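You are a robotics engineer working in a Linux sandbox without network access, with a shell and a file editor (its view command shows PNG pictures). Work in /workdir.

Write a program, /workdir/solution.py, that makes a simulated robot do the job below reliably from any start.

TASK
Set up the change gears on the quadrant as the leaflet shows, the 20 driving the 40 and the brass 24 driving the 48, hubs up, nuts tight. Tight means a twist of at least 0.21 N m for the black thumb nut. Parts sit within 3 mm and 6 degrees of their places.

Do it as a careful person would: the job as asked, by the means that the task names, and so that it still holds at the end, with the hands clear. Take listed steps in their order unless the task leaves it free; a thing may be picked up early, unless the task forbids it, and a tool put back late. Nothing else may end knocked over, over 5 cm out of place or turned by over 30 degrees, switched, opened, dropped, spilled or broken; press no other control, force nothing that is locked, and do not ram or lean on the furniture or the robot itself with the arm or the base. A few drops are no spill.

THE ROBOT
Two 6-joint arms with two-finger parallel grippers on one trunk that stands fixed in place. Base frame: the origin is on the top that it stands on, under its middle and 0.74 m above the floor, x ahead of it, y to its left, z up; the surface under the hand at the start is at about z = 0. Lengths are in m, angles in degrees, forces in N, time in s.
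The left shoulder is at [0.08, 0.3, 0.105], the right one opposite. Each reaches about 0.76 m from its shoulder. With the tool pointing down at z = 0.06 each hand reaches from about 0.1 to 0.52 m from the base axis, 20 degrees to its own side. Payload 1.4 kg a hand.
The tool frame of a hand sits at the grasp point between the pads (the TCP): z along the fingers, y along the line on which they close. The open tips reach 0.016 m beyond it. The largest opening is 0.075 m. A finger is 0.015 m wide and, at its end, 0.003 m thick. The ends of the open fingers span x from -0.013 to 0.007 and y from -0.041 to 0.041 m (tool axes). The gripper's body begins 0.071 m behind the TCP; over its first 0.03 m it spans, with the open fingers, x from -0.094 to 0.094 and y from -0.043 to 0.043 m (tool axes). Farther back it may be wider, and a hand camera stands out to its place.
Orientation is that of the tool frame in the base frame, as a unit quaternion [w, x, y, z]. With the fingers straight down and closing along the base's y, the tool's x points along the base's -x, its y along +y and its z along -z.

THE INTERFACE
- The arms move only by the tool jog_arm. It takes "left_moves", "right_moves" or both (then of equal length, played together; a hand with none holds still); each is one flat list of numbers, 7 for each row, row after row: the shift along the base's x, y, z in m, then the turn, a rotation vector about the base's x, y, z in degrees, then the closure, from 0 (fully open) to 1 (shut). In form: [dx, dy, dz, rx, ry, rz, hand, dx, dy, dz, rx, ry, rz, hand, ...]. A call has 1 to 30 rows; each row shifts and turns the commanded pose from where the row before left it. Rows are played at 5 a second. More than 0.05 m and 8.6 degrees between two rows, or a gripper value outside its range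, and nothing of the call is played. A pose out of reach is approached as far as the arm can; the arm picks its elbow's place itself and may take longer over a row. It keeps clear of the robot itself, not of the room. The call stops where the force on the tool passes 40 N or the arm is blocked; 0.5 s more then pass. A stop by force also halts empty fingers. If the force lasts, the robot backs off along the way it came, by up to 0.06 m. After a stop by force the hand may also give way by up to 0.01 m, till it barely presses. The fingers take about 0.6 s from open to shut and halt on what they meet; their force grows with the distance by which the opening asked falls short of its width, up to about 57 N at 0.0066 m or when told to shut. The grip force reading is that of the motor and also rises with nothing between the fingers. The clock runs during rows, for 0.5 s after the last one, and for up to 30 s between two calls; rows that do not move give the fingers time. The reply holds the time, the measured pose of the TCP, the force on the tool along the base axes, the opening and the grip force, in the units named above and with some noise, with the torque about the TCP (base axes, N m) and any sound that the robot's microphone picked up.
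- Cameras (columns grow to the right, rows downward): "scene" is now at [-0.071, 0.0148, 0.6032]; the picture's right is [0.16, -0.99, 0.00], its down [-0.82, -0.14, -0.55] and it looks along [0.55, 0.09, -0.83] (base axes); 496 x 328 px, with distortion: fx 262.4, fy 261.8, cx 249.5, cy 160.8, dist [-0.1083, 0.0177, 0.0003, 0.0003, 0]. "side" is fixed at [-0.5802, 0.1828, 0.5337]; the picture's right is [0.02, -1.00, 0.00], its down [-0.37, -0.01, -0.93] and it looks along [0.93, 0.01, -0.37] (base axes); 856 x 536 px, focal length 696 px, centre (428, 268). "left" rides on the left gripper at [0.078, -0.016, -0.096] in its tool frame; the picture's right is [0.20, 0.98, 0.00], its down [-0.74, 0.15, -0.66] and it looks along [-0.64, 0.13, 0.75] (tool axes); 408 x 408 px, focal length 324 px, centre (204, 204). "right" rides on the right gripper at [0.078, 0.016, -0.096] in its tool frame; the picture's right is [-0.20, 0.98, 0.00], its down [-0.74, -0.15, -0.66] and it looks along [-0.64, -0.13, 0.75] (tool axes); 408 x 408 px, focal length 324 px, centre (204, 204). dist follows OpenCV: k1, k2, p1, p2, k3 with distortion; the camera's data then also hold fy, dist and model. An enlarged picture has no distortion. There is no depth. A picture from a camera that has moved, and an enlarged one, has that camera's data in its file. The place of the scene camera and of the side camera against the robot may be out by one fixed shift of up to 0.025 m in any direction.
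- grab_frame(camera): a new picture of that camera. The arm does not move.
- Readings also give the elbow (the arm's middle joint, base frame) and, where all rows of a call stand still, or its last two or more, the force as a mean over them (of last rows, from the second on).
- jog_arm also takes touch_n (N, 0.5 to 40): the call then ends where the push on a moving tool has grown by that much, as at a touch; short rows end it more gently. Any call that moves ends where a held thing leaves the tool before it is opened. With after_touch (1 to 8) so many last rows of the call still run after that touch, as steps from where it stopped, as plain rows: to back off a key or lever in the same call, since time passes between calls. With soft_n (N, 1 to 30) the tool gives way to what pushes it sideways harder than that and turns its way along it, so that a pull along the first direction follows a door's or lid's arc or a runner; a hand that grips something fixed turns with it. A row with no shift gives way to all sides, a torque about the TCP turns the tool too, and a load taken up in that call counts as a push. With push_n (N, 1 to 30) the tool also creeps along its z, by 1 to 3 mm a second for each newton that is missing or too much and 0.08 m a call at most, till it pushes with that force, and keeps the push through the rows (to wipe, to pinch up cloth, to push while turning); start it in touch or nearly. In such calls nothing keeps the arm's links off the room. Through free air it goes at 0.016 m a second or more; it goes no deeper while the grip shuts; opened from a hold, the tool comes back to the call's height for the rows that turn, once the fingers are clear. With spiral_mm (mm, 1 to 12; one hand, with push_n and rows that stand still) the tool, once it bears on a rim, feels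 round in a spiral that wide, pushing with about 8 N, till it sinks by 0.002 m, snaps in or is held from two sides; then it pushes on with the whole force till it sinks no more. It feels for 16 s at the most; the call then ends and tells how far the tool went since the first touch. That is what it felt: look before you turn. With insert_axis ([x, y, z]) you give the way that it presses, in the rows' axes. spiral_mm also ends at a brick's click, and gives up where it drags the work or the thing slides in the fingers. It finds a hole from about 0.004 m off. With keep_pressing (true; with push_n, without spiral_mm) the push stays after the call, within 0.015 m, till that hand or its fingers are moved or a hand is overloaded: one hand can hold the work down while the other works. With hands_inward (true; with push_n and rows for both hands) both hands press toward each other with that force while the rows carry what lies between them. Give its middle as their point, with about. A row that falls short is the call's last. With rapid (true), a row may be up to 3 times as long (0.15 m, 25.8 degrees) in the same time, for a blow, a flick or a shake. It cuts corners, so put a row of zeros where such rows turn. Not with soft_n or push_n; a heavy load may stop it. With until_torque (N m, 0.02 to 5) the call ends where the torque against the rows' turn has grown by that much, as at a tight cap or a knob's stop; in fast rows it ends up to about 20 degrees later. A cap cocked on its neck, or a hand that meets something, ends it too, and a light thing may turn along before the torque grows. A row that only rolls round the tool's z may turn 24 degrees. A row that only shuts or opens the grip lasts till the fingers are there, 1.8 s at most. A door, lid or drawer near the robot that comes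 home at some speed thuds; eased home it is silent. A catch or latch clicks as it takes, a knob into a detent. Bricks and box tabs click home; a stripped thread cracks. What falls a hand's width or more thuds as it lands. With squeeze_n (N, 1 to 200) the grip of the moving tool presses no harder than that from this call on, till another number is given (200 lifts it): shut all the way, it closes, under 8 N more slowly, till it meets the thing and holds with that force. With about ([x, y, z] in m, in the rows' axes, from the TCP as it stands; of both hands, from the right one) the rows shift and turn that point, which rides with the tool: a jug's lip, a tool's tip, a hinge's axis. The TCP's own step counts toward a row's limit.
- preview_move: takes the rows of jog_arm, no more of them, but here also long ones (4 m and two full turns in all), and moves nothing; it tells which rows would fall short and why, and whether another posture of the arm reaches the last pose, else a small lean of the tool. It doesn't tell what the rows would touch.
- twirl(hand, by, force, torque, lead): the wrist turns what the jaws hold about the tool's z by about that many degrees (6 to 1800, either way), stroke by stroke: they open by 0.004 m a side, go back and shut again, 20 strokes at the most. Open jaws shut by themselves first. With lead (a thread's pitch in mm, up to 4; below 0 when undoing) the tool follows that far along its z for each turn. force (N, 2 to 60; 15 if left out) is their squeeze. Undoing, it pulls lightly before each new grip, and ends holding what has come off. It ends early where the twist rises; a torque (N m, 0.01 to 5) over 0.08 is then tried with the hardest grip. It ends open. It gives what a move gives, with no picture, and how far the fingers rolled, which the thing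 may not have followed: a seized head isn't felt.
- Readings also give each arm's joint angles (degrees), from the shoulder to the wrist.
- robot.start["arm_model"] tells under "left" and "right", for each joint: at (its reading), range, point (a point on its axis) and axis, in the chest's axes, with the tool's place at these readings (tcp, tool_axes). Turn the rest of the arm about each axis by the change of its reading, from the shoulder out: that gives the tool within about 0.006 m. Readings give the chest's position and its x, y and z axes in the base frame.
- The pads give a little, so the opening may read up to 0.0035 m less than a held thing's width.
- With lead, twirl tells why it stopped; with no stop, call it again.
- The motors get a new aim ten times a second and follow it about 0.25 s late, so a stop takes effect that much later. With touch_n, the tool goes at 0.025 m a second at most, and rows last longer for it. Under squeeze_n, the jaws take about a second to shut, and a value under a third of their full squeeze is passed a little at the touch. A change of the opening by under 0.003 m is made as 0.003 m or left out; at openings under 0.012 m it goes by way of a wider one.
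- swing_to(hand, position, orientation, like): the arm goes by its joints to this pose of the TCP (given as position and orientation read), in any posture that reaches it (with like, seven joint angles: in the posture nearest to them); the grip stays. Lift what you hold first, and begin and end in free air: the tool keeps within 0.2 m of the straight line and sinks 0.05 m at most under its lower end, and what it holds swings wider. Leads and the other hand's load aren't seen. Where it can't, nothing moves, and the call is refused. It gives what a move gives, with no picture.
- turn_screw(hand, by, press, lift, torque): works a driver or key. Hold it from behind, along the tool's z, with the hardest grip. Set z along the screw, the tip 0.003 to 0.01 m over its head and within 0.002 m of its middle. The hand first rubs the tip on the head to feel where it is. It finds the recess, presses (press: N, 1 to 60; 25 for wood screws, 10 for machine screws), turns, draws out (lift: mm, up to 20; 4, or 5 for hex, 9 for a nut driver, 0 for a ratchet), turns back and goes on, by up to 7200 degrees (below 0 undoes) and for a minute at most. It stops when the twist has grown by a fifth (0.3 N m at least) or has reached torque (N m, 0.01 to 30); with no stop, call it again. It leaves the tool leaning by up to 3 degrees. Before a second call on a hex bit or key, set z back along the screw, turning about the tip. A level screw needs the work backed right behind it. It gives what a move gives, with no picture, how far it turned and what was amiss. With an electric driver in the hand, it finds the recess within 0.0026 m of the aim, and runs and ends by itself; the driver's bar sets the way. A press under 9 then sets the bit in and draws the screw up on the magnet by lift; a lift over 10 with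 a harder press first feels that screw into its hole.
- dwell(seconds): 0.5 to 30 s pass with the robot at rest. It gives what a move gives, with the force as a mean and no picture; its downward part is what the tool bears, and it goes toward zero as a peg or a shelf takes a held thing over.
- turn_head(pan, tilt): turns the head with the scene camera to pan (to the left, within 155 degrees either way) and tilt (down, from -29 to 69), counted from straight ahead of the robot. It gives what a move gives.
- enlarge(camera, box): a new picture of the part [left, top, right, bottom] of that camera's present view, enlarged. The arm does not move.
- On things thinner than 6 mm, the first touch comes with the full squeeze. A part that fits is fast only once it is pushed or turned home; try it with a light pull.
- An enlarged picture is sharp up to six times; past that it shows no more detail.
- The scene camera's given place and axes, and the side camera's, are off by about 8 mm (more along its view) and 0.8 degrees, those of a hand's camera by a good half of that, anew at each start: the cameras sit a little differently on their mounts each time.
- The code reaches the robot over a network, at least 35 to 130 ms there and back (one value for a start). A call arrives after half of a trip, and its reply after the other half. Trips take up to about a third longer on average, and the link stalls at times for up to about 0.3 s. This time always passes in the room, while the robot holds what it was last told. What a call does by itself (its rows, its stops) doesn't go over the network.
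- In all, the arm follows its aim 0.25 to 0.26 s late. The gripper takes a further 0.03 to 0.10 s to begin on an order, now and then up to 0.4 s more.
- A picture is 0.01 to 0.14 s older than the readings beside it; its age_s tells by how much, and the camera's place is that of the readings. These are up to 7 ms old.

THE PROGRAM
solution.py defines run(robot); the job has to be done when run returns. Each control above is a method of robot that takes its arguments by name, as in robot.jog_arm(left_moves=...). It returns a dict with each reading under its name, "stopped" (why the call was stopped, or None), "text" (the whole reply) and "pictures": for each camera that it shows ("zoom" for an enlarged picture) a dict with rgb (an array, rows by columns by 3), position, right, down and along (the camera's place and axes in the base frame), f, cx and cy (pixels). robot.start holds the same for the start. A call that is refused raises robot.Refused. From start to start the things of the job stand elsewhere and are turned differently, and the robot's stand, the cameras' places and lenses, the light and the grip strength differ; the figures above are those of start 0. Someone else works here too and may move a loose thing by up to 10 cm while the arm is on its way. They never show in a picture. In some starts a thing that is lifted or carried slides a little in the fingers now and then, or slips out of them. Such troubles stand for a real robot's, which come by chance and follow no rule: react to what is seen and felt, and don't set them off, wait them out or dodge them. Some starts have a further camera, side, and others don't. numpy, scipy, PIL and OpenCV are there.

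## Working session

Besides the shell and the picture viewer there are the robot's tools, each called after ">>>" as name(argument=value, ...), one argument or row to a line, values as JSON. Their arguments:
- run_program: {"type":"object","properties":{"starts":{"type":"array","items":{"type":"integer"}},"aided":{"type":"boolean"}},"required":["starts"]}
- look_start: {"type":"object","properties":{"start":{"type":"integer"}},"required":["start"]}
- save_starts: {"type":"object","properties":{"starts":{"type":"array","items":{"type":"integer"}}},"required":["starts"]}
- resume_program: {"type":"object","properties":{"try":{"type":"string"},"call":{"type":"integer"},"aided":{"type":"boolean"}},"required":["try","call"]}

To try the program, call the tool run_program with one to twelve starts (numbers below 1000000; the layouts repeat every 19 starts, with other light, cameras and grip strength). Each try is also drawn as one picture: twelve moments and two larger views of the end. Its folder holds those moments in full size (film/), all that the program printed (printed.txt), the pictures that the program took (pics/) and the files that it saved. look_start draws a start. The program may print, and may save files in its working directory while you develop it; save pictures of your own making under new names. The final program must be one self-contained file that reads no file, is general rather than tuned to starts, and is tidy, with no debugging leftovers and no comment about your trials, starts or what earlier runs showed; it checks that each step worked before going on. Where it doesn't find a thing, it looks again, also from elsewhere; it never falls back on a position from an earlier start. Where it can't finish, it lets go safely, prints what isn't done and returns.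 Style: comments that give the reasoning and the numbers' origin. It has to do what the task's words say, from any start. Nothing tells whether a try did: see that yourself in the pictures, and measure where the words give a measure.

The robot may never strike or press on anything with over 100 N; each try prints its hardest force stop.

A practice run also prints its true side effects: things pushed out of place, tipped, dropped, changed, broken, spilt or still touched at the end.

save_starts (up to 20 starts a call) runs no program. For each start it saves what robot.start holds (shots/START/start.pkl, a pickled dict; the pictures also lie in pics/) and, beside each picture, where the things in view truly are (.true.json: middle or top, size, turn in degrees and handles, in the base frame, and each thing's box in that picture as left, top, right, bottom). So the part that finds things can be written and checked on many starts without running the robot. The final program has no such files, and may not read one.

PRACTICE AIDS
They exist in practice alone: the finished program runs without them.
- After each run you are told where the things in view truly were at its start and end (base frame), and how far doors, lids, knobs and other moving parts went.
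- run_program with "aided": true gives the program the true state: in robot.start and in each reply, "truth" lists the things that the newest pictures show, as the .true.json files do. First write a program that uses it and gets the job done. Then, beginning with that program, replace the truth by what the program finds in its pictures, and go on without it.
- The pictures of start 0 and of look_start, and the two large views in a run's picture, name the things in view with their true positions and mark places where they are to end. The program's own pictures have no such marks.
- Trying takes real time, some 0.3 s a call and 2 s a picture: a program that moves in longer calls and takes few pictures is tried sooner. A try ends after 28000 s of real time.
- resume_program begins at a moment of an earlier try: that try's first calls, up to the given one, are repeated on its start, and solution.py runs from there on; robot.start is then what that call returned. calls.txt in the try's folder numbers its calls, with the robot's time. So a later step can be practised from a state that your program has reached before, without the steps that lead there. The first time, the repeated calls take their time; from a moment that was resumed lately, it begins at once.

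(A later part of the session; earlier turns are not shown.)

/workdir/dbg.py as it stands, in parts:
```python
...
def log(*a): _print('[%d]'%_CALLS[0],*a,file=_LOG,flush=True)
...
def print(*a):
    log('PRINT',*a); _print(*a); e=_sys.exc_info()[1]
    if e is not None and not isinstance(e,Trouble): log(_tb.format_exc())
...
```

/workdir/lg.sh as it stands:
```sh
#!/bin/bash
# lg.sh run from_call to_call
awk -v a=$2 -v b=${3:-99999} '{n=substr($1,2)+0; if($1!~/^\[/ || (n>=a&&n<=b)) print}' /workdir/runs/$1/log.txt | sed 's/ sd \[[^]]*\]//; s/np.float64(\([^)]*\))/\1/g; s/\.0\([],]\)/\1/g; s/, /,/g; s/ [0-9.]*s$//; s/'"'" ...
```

>>> run_program(
  starts=[211,214,220,228,232,234,237,240,243,245,248,250],
)

```text
start 211: the program ran to its end; ended at 2644 s after 1402 calls; force stops 0; side effects: none; picture: runs/029_start211/film.png
truly, at the start (base frame, m): keyed bush middle [0.518, 0.07, 0.022], turned 59.0 degrees; gear washer middle [0.226, 0.031, 0.023], turned -146.0 degrees; keyed bush middle [0.279, 0.346, 0.022], turned -106.0 degrees; gear washer middle [0.186, 0.004, 0.023], turned -146.0 degrees; keyed bush middle [0.638, 0.286, 0.022], turned 131.0 degrees; gear washer middle [0.147, -0.023, 0.023], turned -146.0 degrees; twenty tooth gear middle [0.423, 0.552, 0.01], turned -47.0 degrees; forty tooth gear middle [0.722, 0.495, 0.01], turned 146.0 degrees; twenty-four tooth gear middle [0.545, 0.218, 0.01], turned -79.0 degrees; forty-eight tooth gear middle [0.359, -0.038, 0.01], turned -126.0 degrees; red gear spacer middle [0.317, -0.278, 0.01], turned -42.0 degrees; red gear spacer middle [0.127, -0.123, 0.01], turned 39.0 degrees; black thumb nut middle [0.302, 0.234, 0.009], turned 106.0 degrees; black thumb nut middle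 [0.222, 0.203, 0.009], turned -29.0 degrees; black thumb nut middle [0.221, -0.109, 0.009], turned -59.0 degrees; thirty-two tooth gear middle [0.721, 0.311, 0.01], turned -132.0 degrees
truly, at the end (base frame, m): keyed bush middle [0.455, 0.228, 0.056], turned 160.0 degrees; gear washer middle [0.456, 0.228, 0.081], turned -147.0 degrees; keyed bush middle [0.403, 0.198, 0.056], turned -179.0 degrees; gear washer middle [0.404, 0.198, 0.081], turned -12.0 degrees; keyed bush middle [0.364, 0.137, 0.056], turned 153.0 degrees; gear washer middle [0.364, 0.137, 0.081], turned -102.0 degrees; twenty tooth gear middle [0.456, 0.228, 0.048], turned 162.0 degrees; forty tooth gear middle [0.404, 0.198, 0.048], turned -176.0 degrees; twenty-four tooth gear middle [0.403, 0.198, 0.068], turned -179.0 degrees; forty-eight tooth gear middle [0.364, 0.138, 0.068], turned 156.0 degrees; red gear spacer middle [0.455, 0.228, 0.068], turned 161.0 degrees; red gear spacer middle [0.364, 0.137, 0.048], turned 154.0 degrees; black thumb nut middle [0.455, 0.228, 0.093], turned 142.0 degrees; black thumb nut middle [0.403, 0.198, 0.093], turned 45.0 degrees; black thumb nut middle [0.364, 0.137, 0.093], turned -171.0 degrees; peg strip middle [0.186, 0.004, 0.012], turned -146.0 degrees
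Trouble: the bush is not where it was
Trouble: the left arm stopped in row 12 (left hand): the held thing left the tool; the commanded pose is now the measured one
The change gears are set up and the nuts are tight.

start 214: the program ran to its end; ended at 2220 s after 1211 calls; force stops 0; side effects: none; picture: runs/029_start214/film.png
truly, at the start (base frame, m): keyed bush middle [0.574, 0.496, 0.022], turned -69.0 degrees; gear washer middle [0.204, 0.03, 0.023], turned -118.0 degrees; keyed bush middle [0.429, 0.379, 0.022], turned -16.0 degrees; gear washer middle [0.182, -0.012, 0.023], turned -118.0 degrees; keyed bush middle [0.532, 0.167, 0.022], turned 120.0 degrees; gear washer middle [0.16, -0.055, 0.023], turned -118.0 degrees; twenty tooth gear middle [0.215, 0.13, 0.01], turned 52.0 degrees; forty tooth gear middle [0.585, 0.333, 0.01], turned 49.0 degrees; twenty-four tooth gear middle [0.489, 0.06, 0.01], turned -74.0 degrees; forty-eight tooth gear middle [0.378, -0.028, 0.01], turned 148.0 degrees; red gear spacer middle [0.221, -0.168, 0.01], turned 136.0 degrees; red gear spacer middle [0.298, -0.139, 0.01], turned -92.0 degrees; black thumb nut middle [0.553, 0.24, 0.009], turned 39.0 degrees; black thumb nut middle [0.324, 0.093, 0.009], turned 29.0 degrees; black thumb nut middle [0.225, 0.299, 0.009], turned -164.0 degrees; peg strip middle [0.182, -0.012, 0.012], turned -118.0 degrees
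truly, at the end (base frame, m): keyed bush middle [0.364, 0.137, 0.056], turned 151.0 degrees; gear washer middle [0.456, 0.229, 0.081], turned -57.0 degrees; keyed bush middle [0.403, 0.198, 0.056], turned -179.0 degrees; gear washer middle [0.404, 0.198, 0.081], turned -13.0 degrees; keyed bush middle [0.456, 0.228, 0.056], turned 170.0 degrees; gear washer middle [0.363, 0.138, 0.081], turned -73.0 degrees; twenty tooth gear middle [0.456, 0.228, 0.048], turned 171.0 degrees; forty tooth gear middle [0.403, 0.199, 0.048], turned 179.0 degrees; twenty-four tooth gear middle [0.403, 0.198, 0.068], turned 180.0 degrees; forty-eight tooth gear middle [0.364, 0.138, 0.068], turned 150.0 degrees; red gear spacer middle [0.456, 0.228, 0.068], turned 170.0 degrees; red gear spacer middle [0.364, 0.138, 0.048], turned 150.0 degrees; black thumb nut middle [0.403, 0.198, 0.093], turned 121.0 degrees; black thumb nut middle [0.455, 0.228, 0.093], turned -141.0 degrees; black thumb nut middle [0.364, 0.137, 0.093], turned -157.0 degrees; peg strip middle [0.181, -0.013, 0.012], turned -118.0 degrees
The change gears are set up and the nuts are tight.

start 220: the program ran to its end; ended at 4109 s after 1859 calls; force stops 0; side effects: none; picture: runs/029_start220/film.png
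truly, at the start (base frame, m): keyed bush middle [0.641, 0.401, 0.022], turned 117.0 degrees; gear washer middle [0.195, 0.056, 0.023], turned -149.0 degrees; keyed bush middle [0.198, 0.235, 0.022], turned -21.0 degrees; gear washer middle [0.154, 0.031, 0.023], turned -149.0 degrees; keyed bush middle [0.313, 0.255, 0.022], turned -40.0 degrees; gear washer middle [0.113, 0.006, 0.023], turned -149.0 degrees; twenty tooth gear middle [0.54, 0.299, 0.01], turned 34.0 degrees; forty tooth gear middle [0.492, 0.103, 0.01], turned -150.0 degrees; twenty-four tooth gear middle [0.495, 0.376, 0.01], turned 42.0 degrees; forty-eight tooth gear middle [0.313, -0.274, 0.01], turned 99.0 degrees; red gear spacer middle [0.45, -0.003, 0.01], turned -126.0 degrees; red gear spacer middle [0.304, 0.072, 0.01], turned -135.0 degrees; black thumb nut middle [0.218, -0.181, 0.009], turned -63.0 degrees; black thumb nut middle [0.311, 0.401, 0.009], turned -96.0 degrees; black thumb nut middle [0.356, 0.028, 0.009], turned 147.0 degrees; gear leaflet middle [0.643, -0.004, 0.133], turned -135.0 degrees
truly, at the end (base frame, m): keyed bush middle [0.364, 0.137, 0.056], turned 152.0 degrees; gear washer middle [0.456, 0.229, 0.081], turned -134.0 degrees; keyed bush middle [0.403, 0.198, 0.056], turned -123.0 degrees; gear washer middle [0.404, 0.198, 0.081], turned -14.0 degrees; gear washer middle [0.363, 0.137, 0.081], turned -103.0 degrees; twenty tooth gear middle [0.456, 0.228, 0.048], turned -166.0 degrees; forty tooth gear middle [0.403, 0.198, 0.048], turned -121.0 degrees; twenty-four tooth gear middle [0.404, 0.198, 0.068], turned -123.0 degrees; forty-eight tooth gear middle [0.364, 0.137, 0.068], turned 151.0 degrees; red gear spacer middle [0.456, 0.228, 0.068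], turned -166.0 degrees; red gear spacer middle [0.364, 0.138, 0.048], turned 151.0 degrees; black thumb nut middle [0.394, 0.169, 0.078], turned 57.0 degrees; black thumb nut middle [0.403, 0.198, 0.093], turned 117.0 degrees; black thumb nut middle [0.455, 0.228, 0.093], turned -134.0 degrees; peg strip middle [0.153, 0.031, 0.012], turned -149.0 degrees; gear leaflet middle [0.643, -0.004, 0.133], turned -135.0 degrees
Trouble: the bush is not seen in the hand
Trouble: the left arm stopped in row 8 (left hand): the held thing left the tool; the commanded pose is now the measured one
Trouble: the nut is not on stud C
Trouble: the nut is not where it was
Trouble: the nut is not where it was
Trouble: the nut is not where it was
ch_at
    if s.left.reply['time_s']>LIMIT: raise _Limit('time limit of the test')
                                     ^^^^^^^^^^^^^^^^^^^^^^^^^^^^^^^^^^^^^^
<run_path>._Limit: time limit of the test

start 228: the program ran to its end; ended at 2940 s after 1536 calls; force stops 0; side effects: none; picture: runs/029_start228/film.png
truly, at the start (base frame, m): keyed bush middle [0.324, 0.422, 0.022], turned -97.0 degrees; gear washer middle [0.242, -0.023, 0.023], turned -142.0 degrees; keyed bush middle [0.4, 0.309, 0.022], turned 38.0 degrees; gear washer middle [0.204, -0.053, 0.023], turned -142.0 degrees; keyed bush middle [0.333, 0.273, 0.022], turned 61.0 degrees; gear washer middle [0.167, -0.083, 0.023], turned -142.0 degrees; twenty tooth gear middle [0.574, 0.445, 0.01], turned 73.0 degrees; forty tooth gear middle [0.496, 0.365, 0.01], turned 119.0 degrees; twenty-four tooth gear middle [0.517, 0.132, 0.01], turned 42.0 degrees; forty-eight tooth gear middle [0.325, -0.085, 0.01], turned -126.0 degrees; red gear spacer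 middle [0.179, -0.182, 0.01], turned -141.0 degrees; red gear spacer middle [0.449, 0.045, 0.01], turned -76.0 degrees; black thumb nut middle [0.287, 0.034, 0.009], turned 21.0 degrees; black thumb nut middle [0.395, -0.002, 0.009], turned -144.0 degrees; black thumb nut middle [0.252, -0.162, 0.009], turned 41.0 degrees; peg strip middle [0.204, -0.053, 0.012], turned -142.0 degrees
truly, at the end (base frame, m): keyed bush middle [0.328, 0.102, 0.056], turned 163.0 degrees; gear washer middle [0.421, 0.193, 0.081], turned -67.0 degrees; keyed bush middle [0.368, 0.163, 0.056], turned 145.0 degrees; gear washer middle [0.367, 0.163, 0.081], turned -6.0 degrees; keyed bush middle [0.42, 0.193, 0.056], turned -178.0 degrees; gear washer middle [0.328, 0.102, 0.081], turned -111.0 degrees; twenty tooth gear middle [0.42, 0.193, 0.048], turned -178.0 degrees; forty tooth gear middle [0.368, 0.163, 0.048], turned 147.0 degrees; twenty-four tooth gear middle [0.367, 0.163, 0.068], turned 147.0 degrees; forty-eight tooth gear middle [0.328, 0.102, 0.068], turned 166.0 degrees; red gear spacer middle [0.421, 0.193, 0.068], turned -179.0 degrees; red gear spacer middle [0.328, 0.102, 0.048], turned 163.0 degrees; black thumb nut middle [0.42, 0.193, 0.093], turned -15.0 degrees; black thumb nut middle [0.368, 0.163, 0.093], turned -57.0 degrees; black thumb nut middle [0.328, 0.102, 0.093], turned 145.0 degrees; peg strip middle [0.205, -0.052, 0.012], turned -142.0 degrees
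Trouble: the left arm stopped in row 26 (left hand): the held thing left the tool; the commanded pose is now the measured one
Trouble: the left arm stopped in row 9 (left hand): the held thing left the tool; the commanded pose is now the measured one
Trouble: the left arm stopped in row 7 (left hand): the held thing left the tool; the commanded pose is now the measured one
Trouble: the nut is not where it was
Trouble: the nut is not where it was
The change gears are set up and the nuts are tight.

start 232: the program ran to its end; ended at 2838 s after 1508 calls; force stops 0; side effects: none; picture: runs/029_start232/film.png
truly, at the start (base frame, m): keyed bush middle [0.468, 0.292, 0.022], turned -71.0 degrees; gear washer middle [0.19, 0.038, 0.023], turned -146.0 degrees; keyed bush middle [0.577, 0.525, 0.022], turned -73.0 degrees; gear washer middle [0.151, 0.011, 0.023], turned -146.0 degrees; keyed bush middle [0.444, 0.513, 0.022], turned -32.0 degrees; gear washer middle [0.111, -0.016, 0.023], turned -146.0 degrees; twenty tooth gear middle [0.519, 0.335, 0.01], turned -23.0 degrees; forty tooth gear middle [0.692, 0.46, 0.01], turned -30.0 degrees; twenty-four tooth gear middle [0.58, 0.41, 0.01], turned -153.0 degrees; forty-eight tooth gear middle [0.319, -0.069, 0.01], turned 130.0 degrees; red gear spacer middle [0.242, 0.12, 0.01], turned -105.0 degrees; red gear spacer middle [0.316, -0.27, 0.01], turned -8.0 degrees; black thumb nut middle [0.258, 0.192, 0.009], turned -83.0 degrees; black thumb nut middle [0.5, 0.092, 0.009], turned -110.0 degrees; black thumb nut middle [0.236, -0.12, 0.009], turned -90.0 degrees; peg strip middle [0.151, 0.011, 0.012], turned -146.0 degrees
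truly, at the end (base frame, m): keyed bush middle [0.456, 0.228, 0.056], turned -179.0 degrees; gear washer middle [0.456, 0.228, 0.081], turned -150.0 degrees; keyed bush middle [0.364, 0.137, 0.056], turned 152.0 degrees; gear washer middle [0.403, 0.199, 0.081], turned -11.0 degrees; keyed bush middle [0.403, 0.198, 0.056], turned 178.0 degrees; gear washer middle [0.363, 0.137, 0.081], turned -86.0 degrees; twenty tooth gear middle [0.456, 0.228, 0.048], turned 177.0 degrees; forty tooth gear middle [0.403, 0.198, 0.048], turned 176.0 degrees; twenty-four tooth gear middle [0.403, 0.198, 0.068], turned 177.0 degrees; forty-eight tooth gear middle [0.364, 0.138, 0.068], turned 151.0 degrees; red gear spacer middle [0.364, 0.138, 0.048], turned 151.0 degrees; red gear spacer middle [0.456, 0.228, 0.068], turned -179.0 degrees; black thumb nut middle [0.403, 0.198, 0.093], turned -63.0 degrees; black thumb nut middle [0.455, 0.228, 0.093], turned 88.0 degrees; black thumb nut middle [0.364, 0.137, 0.093], turned -10.0 degrees; peg strip middle [0.151, 0.011, 0.012], turned -146.0 degrees
Trouble: the nut is not on stud A
The change gears are set up and the nuts are tight.

start 234: the program ran to its end; ended at 2302 s after 1230 calls; force stops 0; side effects: none; picture: runs/029_start234/film.png
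truly, at the start (base frame, m): keyed bush middle [0.33, 0.271, 0.022], turned -42.0 degrees; gear washer middle [0.25, 0.004, 0.023], turned -132.0 degrees; keyed bush middle [0.511, 0.29, 0.022], turned 158.0 degrees; gear washer middle [0.218, -0.031, 0.023], turned -132.0 degrees; keyed bush middle [0.607, 0.235, 0.022], turned 24.0 degrees; gear washer middle [0.186, -0.067, 0.023], turned -132.0 degrees; twenty tooth gear middle [0.441, 0.599, 0.01], turned -154.0 degrees; forty tooth gear middle [0.234, 0.246, 0.01], turned -65.0 degrees; twenty-four tooth gear middle [0.526, 0.094, 0.01], turned -32.0 degrees; forty-eight tooth gear middle [0.379, -0.019, 0.01], turned 115.0 degrees; red gear spacer middle [0.343, -0.199, 0.01], turned -23.0 degrees; red gear spacer middle [0.257, -0.097, 0.01], turned 84.0 degrees; black thumb nut middle [0.16, 0.029, 0.009], turned -13.0 degrees; black thumb nut middle [0.195, 0.111, 0.009], turned -5.0 degrees; black thumb nut middle [0.289, 0.159, 0.009], turned -113.0 degrees; peg strip middle [0.218, -0.031, 0.012], turned -132.0 degrees
truly, at the end (base frame, m): keyed bush middle [0.455, 0.228, 0.056], turned -177.0 degrees; gear washer middle [0.455, 0.228, 0.081], turned -58.0 degrees; keyed bush middle [0.403, 0.198, 0.056], turned 159.0 degrees; gear washer middle [0.403, 0.198, 0.081], turned -12.0 degrees; keyed bush middle [0.364, 0.137, 0.056], turned 167.0 degrees; gear washer middle [0.364, 0.138, 0.081], turned -87.0 degrees; twenty tooth gear middle [0.455, 0.229, 0.048], turned -177.0 degrees; forty tooth gear middle [0.403, 0.198, 0.048], turned 156.0 degrees; twenty-four tooth gear middle [0.403, 0.198, 0.068], turned 160.0 degrees; forty-eight tooth gear middle [0.364, 0.137, 0.068], turned 167.0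 degrees; red gear spacer middle [0.455, 0.228, 0.068], turned -178.0 degrees; red gear spacer middle [0.364, 0.137, 0.048], turned 165.0 degrees; black thumb nut middle [0.364, 0.137, 0.093], turned 98.0 degrees; black thumb nut middle [0.403, 0.198, 0.093], turned 104.0 degrees; black thumb nut middle [0.455, 0.228, 0.093], turned -56.0 degrees; peg strip middle [0.217, -0.031, 0.012], turned -132.0 degrees
The change gears are set up and the nuts are tight.

start 237: the program ran to its end; ended at 2146 s after 1139 calls; force stops 0; side effects: none; picture: runs/029_start237/film.png
truly, at the start (base frame, m): keyed bush middle [0.402, 0.192, 0.022], turned 120.0 degrees; gear washer middle [0.13, 0.142, 0.023], turned -150.0 degrees; keyed bush middle [0.569, 0.51, 0.022], turned 8.0 degrees; gear washer middle [0.089, 0.117, 0.023], turned -150.0 degrees; keyed bush middle [0.416, 0.368, 0.022], turned 108.0 degrees; gear washer middle [0.048, 0.093, 0.023], turned -150.0 degrees; twenty tooth gear middle [0.235, 0.198, 0.01], turned -152.0 degrees; forty tooth gear middle [0.5, 0.316, 0.01], turned 95.0 degrees; twenty-four tooth gear middle [0.362, 0.452, 0.01], turned -75.0 degrees; forty-eight tooth gear middle [0.276, 0.02, 0.01], turned -128.0 degrees; red gear spacer middle [0.102, -0.131, 0.01], turned -73.0 degrees; red gear spacer middle [0.128, -0.07, 0.01], turned -119.0 degrees; black thumb nut middle [0.337, 0.363, 0.01], turned 100.0 degrees; black thumb nut middle [0.204, 0.283, 0.009], turned 168.0 degrees; black thumb nut middle [0.185, 0.06, 0.009], turned 160.0 degrees; gear leaflet middle [0.581, 0.07, 0.133], turned -135.0 degrees
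truly, at the end (base frame, m): keyed bush middle [0.385, 0.299, 0.056], turned 175.0 degrees; gear washer middle [0.385, 0.299, 0.081], turned -44.0 degrees; keyed bush middle [0.293, 0.208, 0.056], turned 153.0 degrees; gear washer middle [0.332, 0.268, 0.081], turned 0.0 degrees; keyed bush middle [0.332, 0.269, 0.056], turned 152.0 degrees; gear washer middle [0.293, 0.208, 0.081], turned -134.0 degrees; twenty tooth gear middle [0.385, 0.299, 0.048], turned 175.0 degrees; forty tooth gear middle [0.332, 0.269, 0.048], turned 151.0 degrees; twenty-four tooth gear middle [0.332, 0.269, 0.068], turned 153.0 degrees; forty-eight tooth gear middle [0.293, 0.208, 0.068], turned 155.0 degrees; red gear spacer middle [0.385, 0.299, 0.068], turned 176.0 degrees; red gear spacer middle [0.293, 0.208, 0.048], turned 151.0 degrees; black thumb nut middle [0.385, 0.299, 0.093], turned 68.0 degrees; black thumb nut middle [0.332, 0.269, 0.093], turned -159.0 degrees; black thumb nut middle [0.293, 0.208, 0.093], turned -90.0 degrees; gear leaflet middle [0.581, 0.07, 0.133], turned -135.0 degrees
Trouble: the left arm has no clear way
The change gears are set up and the nuts are tight.

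start 240: the program ran to its end; ended at 3120 s after 1588 calls; force stops 0; side effects: none; picture: runs/029_start240/film.png
truly, at the start (base frame, m): keyed bush middle [0.519, 0.306, 0.022], turned -153.0 degrees; gear washer middle [0.169, 0.114, 0.023], turned -115.0 degrees; keyed bush middle [0.672, 0.221, 0.022], turned 17.0 degrees; gear washer middle [0.149, 0.07, 0.023], turned -115.0 degrees; keyed bush middle [0.395, 0.394, 0.022], turned -108.0 degrees; gear washer middle [0.128, 0.027, 0.023], turned -115.0 degrees; twenty tooth gear middle [0.707, 0.45, 0.01], turned -124.0 degrees; forty tooth gear middle [0.243, 0.393, 0.01], turned -143.0 degrees; twenty-four tooth gear middle [0.569, 0.22, 0.01], turned -71.0 degrees; forty-eight tooth gear middle [0.447, 0.027, 0.01], turned -135.0 degrees; red gear spacer middle [0.243, -0.032, 0.01], turned -136.0 degrees; red gear spacer middle [0.221, -0.099, 0.01], turned 133.0 degrees; black thumb nut middle [0.302, 0.248, 0.009], turned 1.0 degrees; black thumb nut middle [0.151, -0.092, 0.009], turned 112.0 degrees; black thumb nut middle [0.298, -0.062, 0.009], turned 123.0 degrees; thirty-two tooth gear middle [0.721, 0.311, 0.01], turned -132.0 degrees
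truly, at the end (base frame, m): keyed bush middle [0.455, 0.228, 0.056], turned 177.0 degrees; gear washer middle [0.455, 0.229, 0.081], turned -56.0 degrees; keyed bush middle [0.364, 0.137, 0.056], turned 135.0 degrees; gear washer middle [0.403, 0.199, 0.081], turned -10.0 degrees; keyed bush middle [0.403, 0.198, 0.056], turned 177.0 degrees; gear washer middle [0.364, 0.138, 0.081], turned -70.0 degrees; twenty tooth gear middle [0.455, 0.228, 0.048], turned 179.0 degrees; forty tooth gear middle [0.403, 0.198, 0.048], turned 175.0 degrees; twenty-four tooth gear middle [0.403, 0.199, 0.068], turned 176.0 degrees; forty-eight tooth gear middle [0.364, 0.137, 0.068], turned 136.0 degrees; red gear spacer middle [0.364, 0.137, 0.048], turned 134.0 degrees; red gear spacer middle [0.456, 0.228, 0.068], turned 176.0 degrees; black thumb nut middle [0.455, 0.228, 0.093], turned 93.0 degrees; black thumb nut middle [0.364, 0.137, 0.093], turned -134.0 degrees; black thumb nut middle [0.403, 0.198, 0.093], turned 122.0 degrees; gear leaflet middle [0.621, -0.027, 0.133], turned -135.0 degrees
Trouble: the left arm stopped in row 13 (left hand): the held thing left the tool; the commanded pose is now the measured one
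Trouble: row 1 steps farther than a row can; nothing moved
Trouble: the nut is not on stud A
The change gears are set up and the nuts are tight.

start 243: the program ran to its end; ended at 2310 s after 1203 calls; force stops 0; side effects: none; picture: runs/029_start243/film.png
truly, at the start (base frame, m): keyed bush middle [0.477, 0.47, 0.022], turned 77.0 degrees; gear washer middle [0.164, 0.105, 0.023], turned -121.0 degrees; keyed bush middle [0.441, 0.304, 0.022], turned 108.0 degrees; gear washer middle [0.139, 0.064, 0.023], turned -121.0 degrees; keyed bush middle [0.326, 0.547, 0.022], turned 141.0 degrees; gear washer middle [0.114, 0.023, 0.023], turned -121.0 degrees; twenty tooth gear middle [0.663, 0.497, 0.01], turned 36.0 degrees; forty tooth gear middle [0.539, 0.61, 0.01], turned 156.0 degrees; twenty-four tooth gear middle [0.321, 0.381, 0.01], turned -61.0 degrees; forty-eight tooth gear middle [0.296, -0.025, 0.01], turned -43.0 degrees; red gear spacer middle [0.227, -0.138, 0.01], turned 162.0 degrees; red gear spacer middle [0.144, -0.116, 0.01], turned -75.0 degrees; black thumb nut middle [0.44, 0.112, 0.009], turned 131.0 degrees; black thumb nut middle [0.289, 0.125, 0.009], turned -120.0 degrees; black thumb nut middle [0.282, 0.303, 0.009], turned 168.0 degrees; thirty-two tooth gear middle [0.686, 0.346, 0.01], turned -132.0 degrees
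truly, at the end (base frame, m): keyed bush middle [0.367, 0.234, 0.056], turned 85.0 degrees; gear washer middle [0.42, 0.264, 0.081], turned -47.0 degrees; keyed bush middle [0.42, 0.264, 0.056], turned 98.0 degrees; gear washer middle [0.367, 0.233, 0.081], turned -16.0 degrees; keyed bush middle [0.328, 0.172, 0.056], turned 152.0 degrees; gear washer middle [0.329, 0.172, 0.081], turned -77.0 degrees; twenty tooth gear middle [0.42, 0.264, 0.048], turned 98.0 degrees; forty tooth gear middle [0.367, 0.234, 0.048], turned 81.0 degrees; twenty-four tooth gear middle [0.368, 0.234, 0.068], turned 84.0 degrees; forty-eight tooth gear middle [0.328, 0.172, 0.068], turned 153.0 degrees; red gear spacer middle [0.328, 0.172, 0.048], turned 153.0 degrees; red gear spacer middle [0.421, 0.264, 0.068], turned 100.0 degrees; black thumb nut middle [0.328, 0.173, 0.093], turned -168.0 degrees; black thumb nut middle [0.42, 0.264, 0.093], turned 31.0 degrees; black thumb nut middle [0.368, 0.233, 0.093], turned -147.0 degrees; gear leaflet middle [0.575, -0.009, 0.133], turned -134.0 degrees
The change gears are set up and the nuts are tight.

start 245: the program ran to its end; ended at 3388 s after 1853 calls; force stops 0; side effects: none; picture: runs/029_start245/film.png
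truly, at the start (base frame, m): keyed bush middle [0.569, 0.409, 0.022], turned -164.0 degrees; gear washer middle [0.252, -0.007, 0.023], turned -142.0 degrees; keyed bush middle [0.617, 0.369, 0.022], turned -144.0 degrees; gear washer middle [0.214, -0.037, 0.023], turned -142.0 degrees; keyed bush middle [0.355, 0.494, 0.022], turned 74.0 degrees; gear washer middle [0.177, -0.067, 0.023], turned -142.0 degrees; twenty tooth gear middle [0.439, 0.365, 0.01], turned 168.0 degrees; forty tooth gear middle [0.638, 0.243, 0.01], turned -36.0 degrees; twenty-four tooth gear middle [0.532, 0.278, 0.01], turned 81.0 degrees; forty-eight tooth gear middle [0.263, -0.154, 0.01], turned -161.0 degrees; red gear spacer middle [0.392, 0.023, 0.01], turned -168.0 degrees; red gear spacer middle [0.087, -0.126, 0.01], turned 57.0 degrees; black thumb nut middle [0.339, 0.106, 0.009], turned -41.0 degrees; black thumb nut middle [0.149, 0.055, 0.009], turned -10.0 degrees; black thumb nut middle [0.54, 0.138, 0.009], turned 167.0 degrees; peg strip middle [0.214, -0.037, 0.012], turned -142.0 degrees
truly, at the end (base frame, m): keyed bush middle [0.455, 0.228, 0.056], turned -154.0 degrees; gear washer middle [0.456, 0.228, 0.081], turned -67.0 degrees; keyed bush middle [0.403, 0.198, 0.056], turned 163.0 degrees; gear washer middle [0.403, 0.198, 0.081], turned -6.0 degrees; keyed bush middle [0.363, 0.137, 0.056], turned 130.0 degrees; gear washer middle [0.364, 0.137, 0.081], turned -96.0 degrees; twenty tooth gear middle [0.455, 0.229, 0.048], turned -153.0 degrees; forty tooth gear middle [0.403, 0.197, 0.048], turned 164.0 degrees; twenty-four tooth gear middle [0.403, 0.198, 0.068], turned 164.0 degrees; forty-eight tooth gear middle [0.363, 0.137, 0.068], turned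 128.0 degrees; red gear spacer middle [0.364, 0.137, 0.048], turned 129.0 degrees; red gear spacer middle [0.455, 0.229, 0.068], turned -155.0 degrees; black thumb nut middle [0.455, 0.228, 0.093], turned -35.0 degrees; black thumb nut middle [0.364, 0.137, 0.093], turned 96.0 degrees; black thumb nut middle [0.403, 0.198, 0.093], turned 172.0 degrees; peg strip middle [0.214, -0.037, 0.012], turned -142.0 degrees
Trouble: the nut is not where it was
Trouble: the nut is not on stud A
Trouble: row 1 steps farther than a row can; nothing moved
Trouble: row 1 steps farther than a row can; nothing moved
Trouble: row 1 steps farther than a row can; nothing moved
Trouble: row 1 steps farther than a row can; nothing moved
The change gears are set up and the nuts are tight.

start 248: the program ran to its end; ended at 2933 s after 1462 calls; force stops 0; side effects: none; picture: runs/029_start248/film.png
truly, at the start (base frame, m): keyed bush middle [0.464, 0.361, 0.022], turned 36.0 degrees; gear washer middle [0.176, -0.021, 0.023], turned -155.0 degrees; keyed bush middle [0.592, 0.196, 0.022], turned -151.0 degrees; gear washer middle [0.132, -0.041, 0.023], turned -155.0 degrees; keyed bush middle [0.344, 0.297, 0.022], turned 163.0 degrees; gear washer middle [0.089, -0.062, 0.023], turned -155.0 degrees; twenty tooth gear middle [0.467, 0.547, 0.01], turned -133.0 degrees; forty tooth gear middle [0.497, 0.239, 0.01], turned -114.0 degrees; twenty-four tooth gear middle [0.432, 0.049, 0.01], turned 173.0 degrees; forty-eight tooth gear middle [0.281, -0.114, 0.01], turned -136.0 degrees; red gear spacer middle [0.365, -0.012, 0.01], turned 121.0 degrees; red gear spacer middle [0.074, 0.07, 0.01], turned -148.0 degrees; black thumb nut middle [0.021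, -0.146, 0.009], turned 103.0 degrees; black thumb nut middle [0.16, -0.223, 0.009], turned -152.0 degrees; black thumb nut middle [0.417, 0.18, 0.009], turned -168.0 degrees; thirty-two tooth gear middle [0.651, 0.24, 0.01], turned -132.0 degrees
truly, at the end (base frame, m): keyed bush middle [0.332, 0.127, 0.056], turned -139.0 degrees; gear washer middle [0.385, 0.158, 0.081], turned -65.0 degrees; keyed bush middle [0.293, 0.066, 0.056], turned 149.0 degrees; gear washer middle [0.333, 0.127, 0.081], turned -141.0 degrees; keyed bush middle [0.385, 0.157, 0.056], turned 153.0 degrees; gear washer middle [0.293, 0.067, 0.081], turned -110.0 degrees; twenty tooth gear middle [0.385, 0.157, 0.048], turned 155.0 degrees; forty tooth gear middle [0.332, 0.127, 0.048], turned -136.0 degrees; twenty-four tooth gear middle [0.332, 0.128, 0.068], turned -137.0 degrees; forty-eight tooth gear middle [0.293, 0.066, 0.068], turned 152.0 degrees; red gear spacer middle [0.293, 0.066, 0.048], turned 146.0 degrees; red gear spacer middle [0.385, 0.157, 0.068], turned 156.0 degrees; black thumb nut middle [0.293, 0.066, 0.093], turned -103.0 degrees; black thumb nut middle [0.332, 0.127, 0.093], turned -156.0 degrees; black thumb nut middle [0.385, 0.158, 0.093], turned -112.0 degrees; gear leaflet middle [0.541, -0.097, 0.133], turned -133.0 degrees
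Trouble: the bush did not sit right on stud C
Trouble: the nut is not on stud C
Trouble: the left arm stopped in row 7 (left hand): the held thing left the tool; the commanded pose is now the measured one
The change gears are set up and the nuts are tight.

start 250: the program ran to its end; ended at 2699 s after 1395 calls; force stops 0; side effects: none; picture: runs/029_start250/film.png
truly, at the start (base frame, m): keyed bush middle [0.473, 0.496, 0.022], turned 160.0 degrees; gear washer middle [0.317, 0.069, 0.023], turned -138.0 degrees; keyed bush middle [0.459, 0.358, 0.022], turned 55.0 degrees; gear washer middle [0.281, 0.037, 0.023], turned -138.0 degrees; keyed bush middle [0.617, 0.23, 0.022], turned -178.0 degrees; gear washer middle [0.246, 0.005, 0.023], turned -138.0 degrees; twenty tooth gear middle [0.28, 0.388, 0.01], turned 43.0 degrees; forty tooth gear middle [0.667, 0.462, 0.01], turned -76.0 degrees; twenty-four tooth gear middle [0.534, 0.16, 0.01], turned 7.0 degrees; forty-eight tooth gear middle [0.345, -0.055, 0.01], turned -129.0 degrees; red gear spacer middle [0.278, 0.168, 0.01], turned -67.0 degrees; red gear spacer middle [0.253, -0.248, 0.01], turned -137.0 degrees; black thumb nut middle [0.332, 0.271, 0.009], turned -129.0 degrees; black thumb nut middle [0.082, -0.042, 0.009], turned 137.0 degrees; black thumb nut middle [0.151, 0.17, 0.009], turned 10.0 degrees; peg strip middle [0.281, 0.037, 0.012], turned -138.0 degrees
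truly, at the end (base frame, m): keyed bush middle [0.364, 0.137, 0.056], turned 138.0 degrees; gear washer middle [0.456, 0.229, 0.081], turned -34.0 degrees; keyed bush middle [0.456, 0.228, 0.056], turned 154.0 degrees; gear washer middle [0.404, 0.198, 0.081], turned -109.0 degrees; keyed bush middle [0.403, 0.198, 0.056], turned 167.0 degrees; gear washer middle [0.364, 0.138, 0.081], turned -109.0 degrees; twenty tooth gear middle [0.456, 0.228, 0.048], turned 156.0 degrees; forty tooth gear middle [0.404, 0.198, 0.048], turned 170.0 degrees; twenty-four tooth gear middle [0.404, 0.198, 0.068], turned 166.0 degrees; forty-eight tooth gear middle [0.364, 0.138, 0.068], turned 140.0 degrees; red gear spacer middle [0.364, 0.137, 0.048], turned 137.0 degrees; red gear spacer middle [0.456, 0.228, 0.068], turned 154.0 degrees; black thumb nut middle [0.455, 0.228, 0.093], turned -73.0 degrees; black thumb nut middle [0.364, 0.137, 0.093], turned 143.0 degrees; black thumb nut middle [0.403, 0.198, 0.093], turned 89.0 degrees; peg strip middle [0.281, 0.037, 0.012], turned -138.0 degrees
Trouble: the left arm stopped in row 11 (left hand): the held thing left the tool; the commanded pose is now the measured one
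Trouble: the left arm stopped in row 6 (left hand): the held thing left the tool; the commanded pose is now the measured one
The change gears are set up and the nuts are tight.
```

```bash
cd /workdir; for r in 232 240 245 248; do echo "#### $r"; n=$(grep -m1 'nut is not on' runs/029_start$r/log.txt | sed 's/^\[\([0-9]*\)\].*/\1/'); s=$(grep '=====' runs/029_start$r/log.txt | sed 's/^\[\([0-9]*\)\].*/\1/' | awk -v n=$n '$1<n{s=$1}END{print s}'); W=130 ./lg.sh 029_start$r $s $((n+60)) | grep -v ' v[0-9]' | grep -v take_stock | grep -v -E 'plan|examine' | head -34 | tail -26; done
```

```text
#### 232
[857] inspect -> (C,0.5,[153.9,153.9,150.7,60])
[857] ===== nut A t 1461.2
[878] take -> (opening,27.2,held,[2.1,-0.3,20.6],tilt,15.7)
[878] start_nut A
[883] take_aim -> ([0.5,-2.9,-1.6,0.3,0,0],q,[-12,29,66,83,-17,-84])
[890] press_down -> (depth 12.0 left 6.7,[458.9,241.2,95.8],[-1.9,-0.9,0])
[891] wiggle -> ([459.3,241.5,95.8],[-4.5,0.8,-1.7])
[895] press_down -> (depth 12.0 left 11.3,[459.7,240.4,95.1],[-2,1.1,1.6])
[896] wiggle -> ([459.9,240.4,95.1],[-4.8,1,1.6])
[900] press_down -> (depth 12.0 left 11.8,[459.9,240.9,94.9],[-2.4,-0.3,4.3])
[901] wiggle -> ([459.8,240.8,95],[0.3,0.2,4.1])
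[902] stroke -> (57.4,[1.8,-7.8,59.6],0,20.6)
[906] start_nut -> 59.6
[920] PREVIEW 101 34 every row is in reach
[949] inspect -> (A,None,[-179.3,177,-179.5,0.1,0])
[949] PRINT Trouble: the nut is not on stud A
[949] free_hand (left,[453.8,292.9,136.8],None,74.89999999999999)
[950] free_hand -> left
[950] free_hand (right,[288.3,-255.9,250.4],None,43.2)
[951] free_hand -> right
[975] survey -> ((12,57),[])
[975] ===== nut A t 1647.5
[982] measure_fallen -> (True,nut,[527,53,9],tilt,180,bottom,0,True,true,[])
[993] take -> (opening,27.2,held,[-3.7,-0.3,3.6],tilt,136.0)
[993] relay (left,nut)
#### 240
  File "solution.py",line 2355,in g
    try: r=f(s,*a,**k)
           ~^^^^^^^^^^
  File "solution.py",line 2132,in start_nut
    self.stroke(arm.held.T,stud,self.held_height() - 2,self.sweep(arm.held.T,stud,HOVER))
    ~~~~~~~~~~~^^^^^^^^^^^^^^^^^^^^^^^^^^^^^^^^^^^^^^^^^^^^^^^^^^^^^^^^^^^^^^^^^^^^^^^^^^^^^^^
  File "solution.py",line 2355,in g
    try: r=f(s,*a,**k)
           ~^^^^^^^^^^
  File "solution.py",line 2115,in stroke
    arm.play(postures[1:],**options)
    ~~~~~~~~^^^^^^^^^^^^^^^^^^^^^^^^^
  File "solution.py",line 1029,in play
    self.read(self.robot.jog_arm(**moves,**options))
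              ~~~~~~~~~~~~~~~~~~^^^^^^^^^^^^^^^^^^^^
  File "solution.py",line 2323,in g
    _CALLS[0]+=1; t0=_time.time(); r=f(**k)
                                     ~^^^^^
           ~~~~~~~~~~~~^^
Refused: row 1 steps farther than a row can; nothing moved

[914] put_down -> ([393.5,330.3,0],19,tilt,0,np.False_)
#### 245
[997] wiggle -> ([447.1,209,95.9],[-0.1,0.4,0.8])
[1001] press_down -> (depth 12.0 left 11.4,[447.5,211,95.3],[-6.2,1.2,1.7])
[1002] wiggle -> ([447.4,209.6,95.6],[-1.6,0.2,2])
[1003] stroke -> (58.2,[3.7,-5.1,60.5],0.06,23.1)
[1007] start_nut -> 60.5
[1042] inspect -> (A,None,[-155.5,170.6,-155.5,74.8,0])
[1042] PRINT Trouble: the nut is not on stud A
[1042] free_hand (left,[409.6,251.1,129.2],None,75.0)
[1043] free_hand -> left
[1043] free_hand (right,[280.3,-285.4,254],None,39.300000000000004)
[1044] free_hand -> right
[1067] survey -> ((12,57),[])
[1067] ===== nut A t 1780.5
[1074] measure_fallen -> (True,nut,[492,150,14],tilt,89,bottom,0,True,true,[])
[1082] SHUT 28 17.8 24.6 [489.8,149.8,21] [-1.1,-1.2,-0.9]
[1084] take -> (opening,17.8,held,[2.7,-7.8,6.9],tilt,93.8)
[1084] relay (left,nut)
[1100] press_down -> (depth 57.0 left 17.4,[394.3,355.1,19.5],[0,0.1,4.1])
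[1102] put_down -> ([394.3,355.1,13.6],71,tilt,88,True)
  File "solution.py",line 2275,in insist
    return action(*arguments)
  File "solution.py",line 2430,in step
    log(=====,shape.name,stud,t,s.left.reply.get(time_s)); checkpoint(s); _step(s,shape,stud,level)
                                                                                ~~~~~^^^^^^^^^^^^^^^^^^^^
  File "solution.py",line 2217,in step
    (self.start_nut if shape is NUT else self.mount)(stud)
#### 248
[1139] wiggle -> ([293,51.5,94.7],[-1.3,1,2.4])
[1143] press_down -> (depth 12.0 left 9.7,[294.3,52.5,92.5],[-0.6,2.5,3.5])
[1144] stroke -> (54.8,[-2.7,-5.1,57.8],0.06,22.2)
[1148] start_nut -> 57.8
[1200] inspect -> (C,None,[147.7,147.8,152,45.1,0])
[1200] PRINT Trouble: the nut is not on stud C
[1200] free_hand (left,[266.5,22.2,134],None,75.0)
[1201] free_hand -> left
[1201] free_hand (right,[280.9,-283.5,254.5],None,39.1)
[1202] free_hand -> right
[1227] survey -> ((12,57),[[637,240,9]])
[1235] measure_fallen -> (True,nut,[270,16,79],tilt,180,bottom,70,True,true,[])
[1235] ===== nut C t 2413.1
[1240] measure_fallen -> (True,nut,[274,17,80],tilt,177,bottom,70,True,true,[])
[1251] SLID nut [8.4,-0.3,6.6,-0,-7.9,0.1]
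[1251] take -> (opening,27,held,[1.5,-0.3,7.4],tilt,140.7)
[1251] relay (left,nut)
[1254] STOPPED jog_arm stopped in row 7 (left hand): the held thing left the tool; the commanded pose is now the measured one
[1254] TEXT heard: thud
[1254] put_down TROUBLE the left arm stopped in row 7 (left hand): the held thing left the tool; the commanded pose is now the mea
[1254] relay TROUBLE the left arm stopped in row 7 (left hand): the held thing left the tool; the commanded pose is now the measur
[1254] PRINT Trouble: the left arm stopped in row 7 (left hand): the held thing left the tool; the commanded pose is now the measu
[1254] free_hand (left,[361,282.7,142.4],nut,15.6)
[1255] NOGRIP 27.2 0.0 at [360.9,282.1,142]
[1256] free_hand -> left
[1256] free_hand (right,[279.6,-283.8,254.4],None,53.0)
```

```bash
cd /workdir; cat > t39.py <<'E'
import re,glob,sys
for run in sys.argv[1:]:
  for f in sorted(glob.glob(f'runs/{run}_*/log.txt')):
    L=[re.sub(r'np.float64\(([^)]*)\)',r'\1',l) for l in open(f)]; out=[]
    for i,l in enumerate(L):
        m=re.match(r'\[\d+\] start_nut ([ABC])$',l)
        if not m: continue
        s=m[1]+':'
        for k in L[i+1:]:
            if 'press_down' in k: s+=' p%.0f'%(eval(k.split('-> ')[1])[1][2]-35)
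            if 'stroke ->' in k: v=eval(k.split('-> ')[1])[1]; s+=' s(%.0f,%.0f,%.1f)'%tuple(v)
            if 'start_nut' in k: s+=' !'*('TROUBLE' in k); break
        out.append(s)
    print(f[5:17],' | '.join(out))
E
python3 t39.py 027 029
```

```text
027_start210 A: p63 p62 p62 s(1,-1,57.3) | B: p58 s(1,-0,56.6) | C: p55 s(-0,-2,54.1)
027_start211 A: p58 s(2,1,56.6) | B: p58 s(2,-1,56.8) | C: p63 p62 p58 s(2,-1,56.5)
027_start212 A: p57 s(1,0,55.9) | B: p61 p61 p59 s(1,-1,55.4) | C: p61 p57 s(1,-0,56.0)
027_start214 A: p58 s(1,-1,57.1) | B: p57 s(1,-2,55.6) | C: p58 s(1,-1,56.8)
027_start216 A: p58 s(1,0,57.5) | B: p61 p61 p57 s(0,0,56.1) | C: p58 s(1,-1,56.7)
027_start217 A: p62 p61 p61 s(1,-1,55.9) | B: p58 s(0,-0,56.7) | C: p58 s(0,-0,56.5)
027_start219 
027_start220 
027_start222 A: p58 s(1,0,57.4) | B: p57 s(0,-2,56.4) | C: p58 s(0,-1,57.4)
027_start223 A: p57 s(0,0,55.5) | B: p58 s(0,1,57.2) | C: p58 s(0,-1,56.6)
027_start225 A: p59 s(1,-0,57.9) | B: p58 s(1,2,57.1) | C: p62 p58 s(1,-0,57.0)
027_start227 A: p59 s(1,-2,58.3) | B: p59 s(1,0,58.4) | C: p63 p62 p58 s(0,-3,57.6)
029_start211 A: p62 p62 p58 s(1,-2,56.1) | B: p62 p62 p56 s(1,-1,54.4) | C: p62 p60 p58 s(0,-2,58.1)
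029_start214 A: p58 s(0,-1,56.9) | B: p58 s(0,-1,56.2) | C: p57 s(1,-1,56.1)
029_start220 A: p61 p58 s(-0,-1,56.5) | B: p64 p63 p59 s(-1,-3,59.4) | C: p62 p59 s(-0,-3,59.3)
029_start228 A: p64 p60 p60 s(0,-3,59.9) | B: p58 s(1,0,57.0) | C: p58 s(0,-1,57.4)
029_start232 A: p61 p60 p60 s(2,-8,59.6) | A: p58 s(-0,0,56.6) | B: p61 p57 s(1,-0,56.1) | C: p57 s(1,-1,56.2)
029_start234 A: p61 p60 p60 s(1,1,55.6) | B: p58 s(1,0,57.3) | C: p58 s(-1,-1,56.6)
029_start237 A: p58 s(0,1,56.7) | B: p62 p62 p58 s(1,1,56.3) | C: p58 s(0,0,57.3)
029_start240 A: p62 p62 p59 | A: p62 p61 p61 s(6,-8,60.7) | A: p63 p63 p59 s(2,-4,59.3) | B: p62 p59 s(0,-2,56.1) | C: p63 p62 p61 s(-1,-2,56.2)
029_start243 A: p57 s(1,1,56.2) | B: p58 s(1,2,57.5) | C: p59 s(2,0,57.8)
029_start245 A: p62 p61 p60 s(4,-5,60.5) | A: p62 p58 | A: p61 p61 p60 | A: p58 | A: p58 | A: p58 s(-1,3,58.0) | B: p60 s(-1,0,58.7) | C: p59 s(0,1,57.7)
029_start248 A: p58 s(1,1,57.8) | B: p62 p60 p59 s(1,-1,55.3) | C: p62 p60 p58 s(-3,-5,57.8) | C: p59 s(2,0,58.4)
029_start250 A: p56 s(0,-0,54.9) | B: p61 p61 p59 s(1,-1,54.7) | C: p58 s(1,-1,56.7)
```

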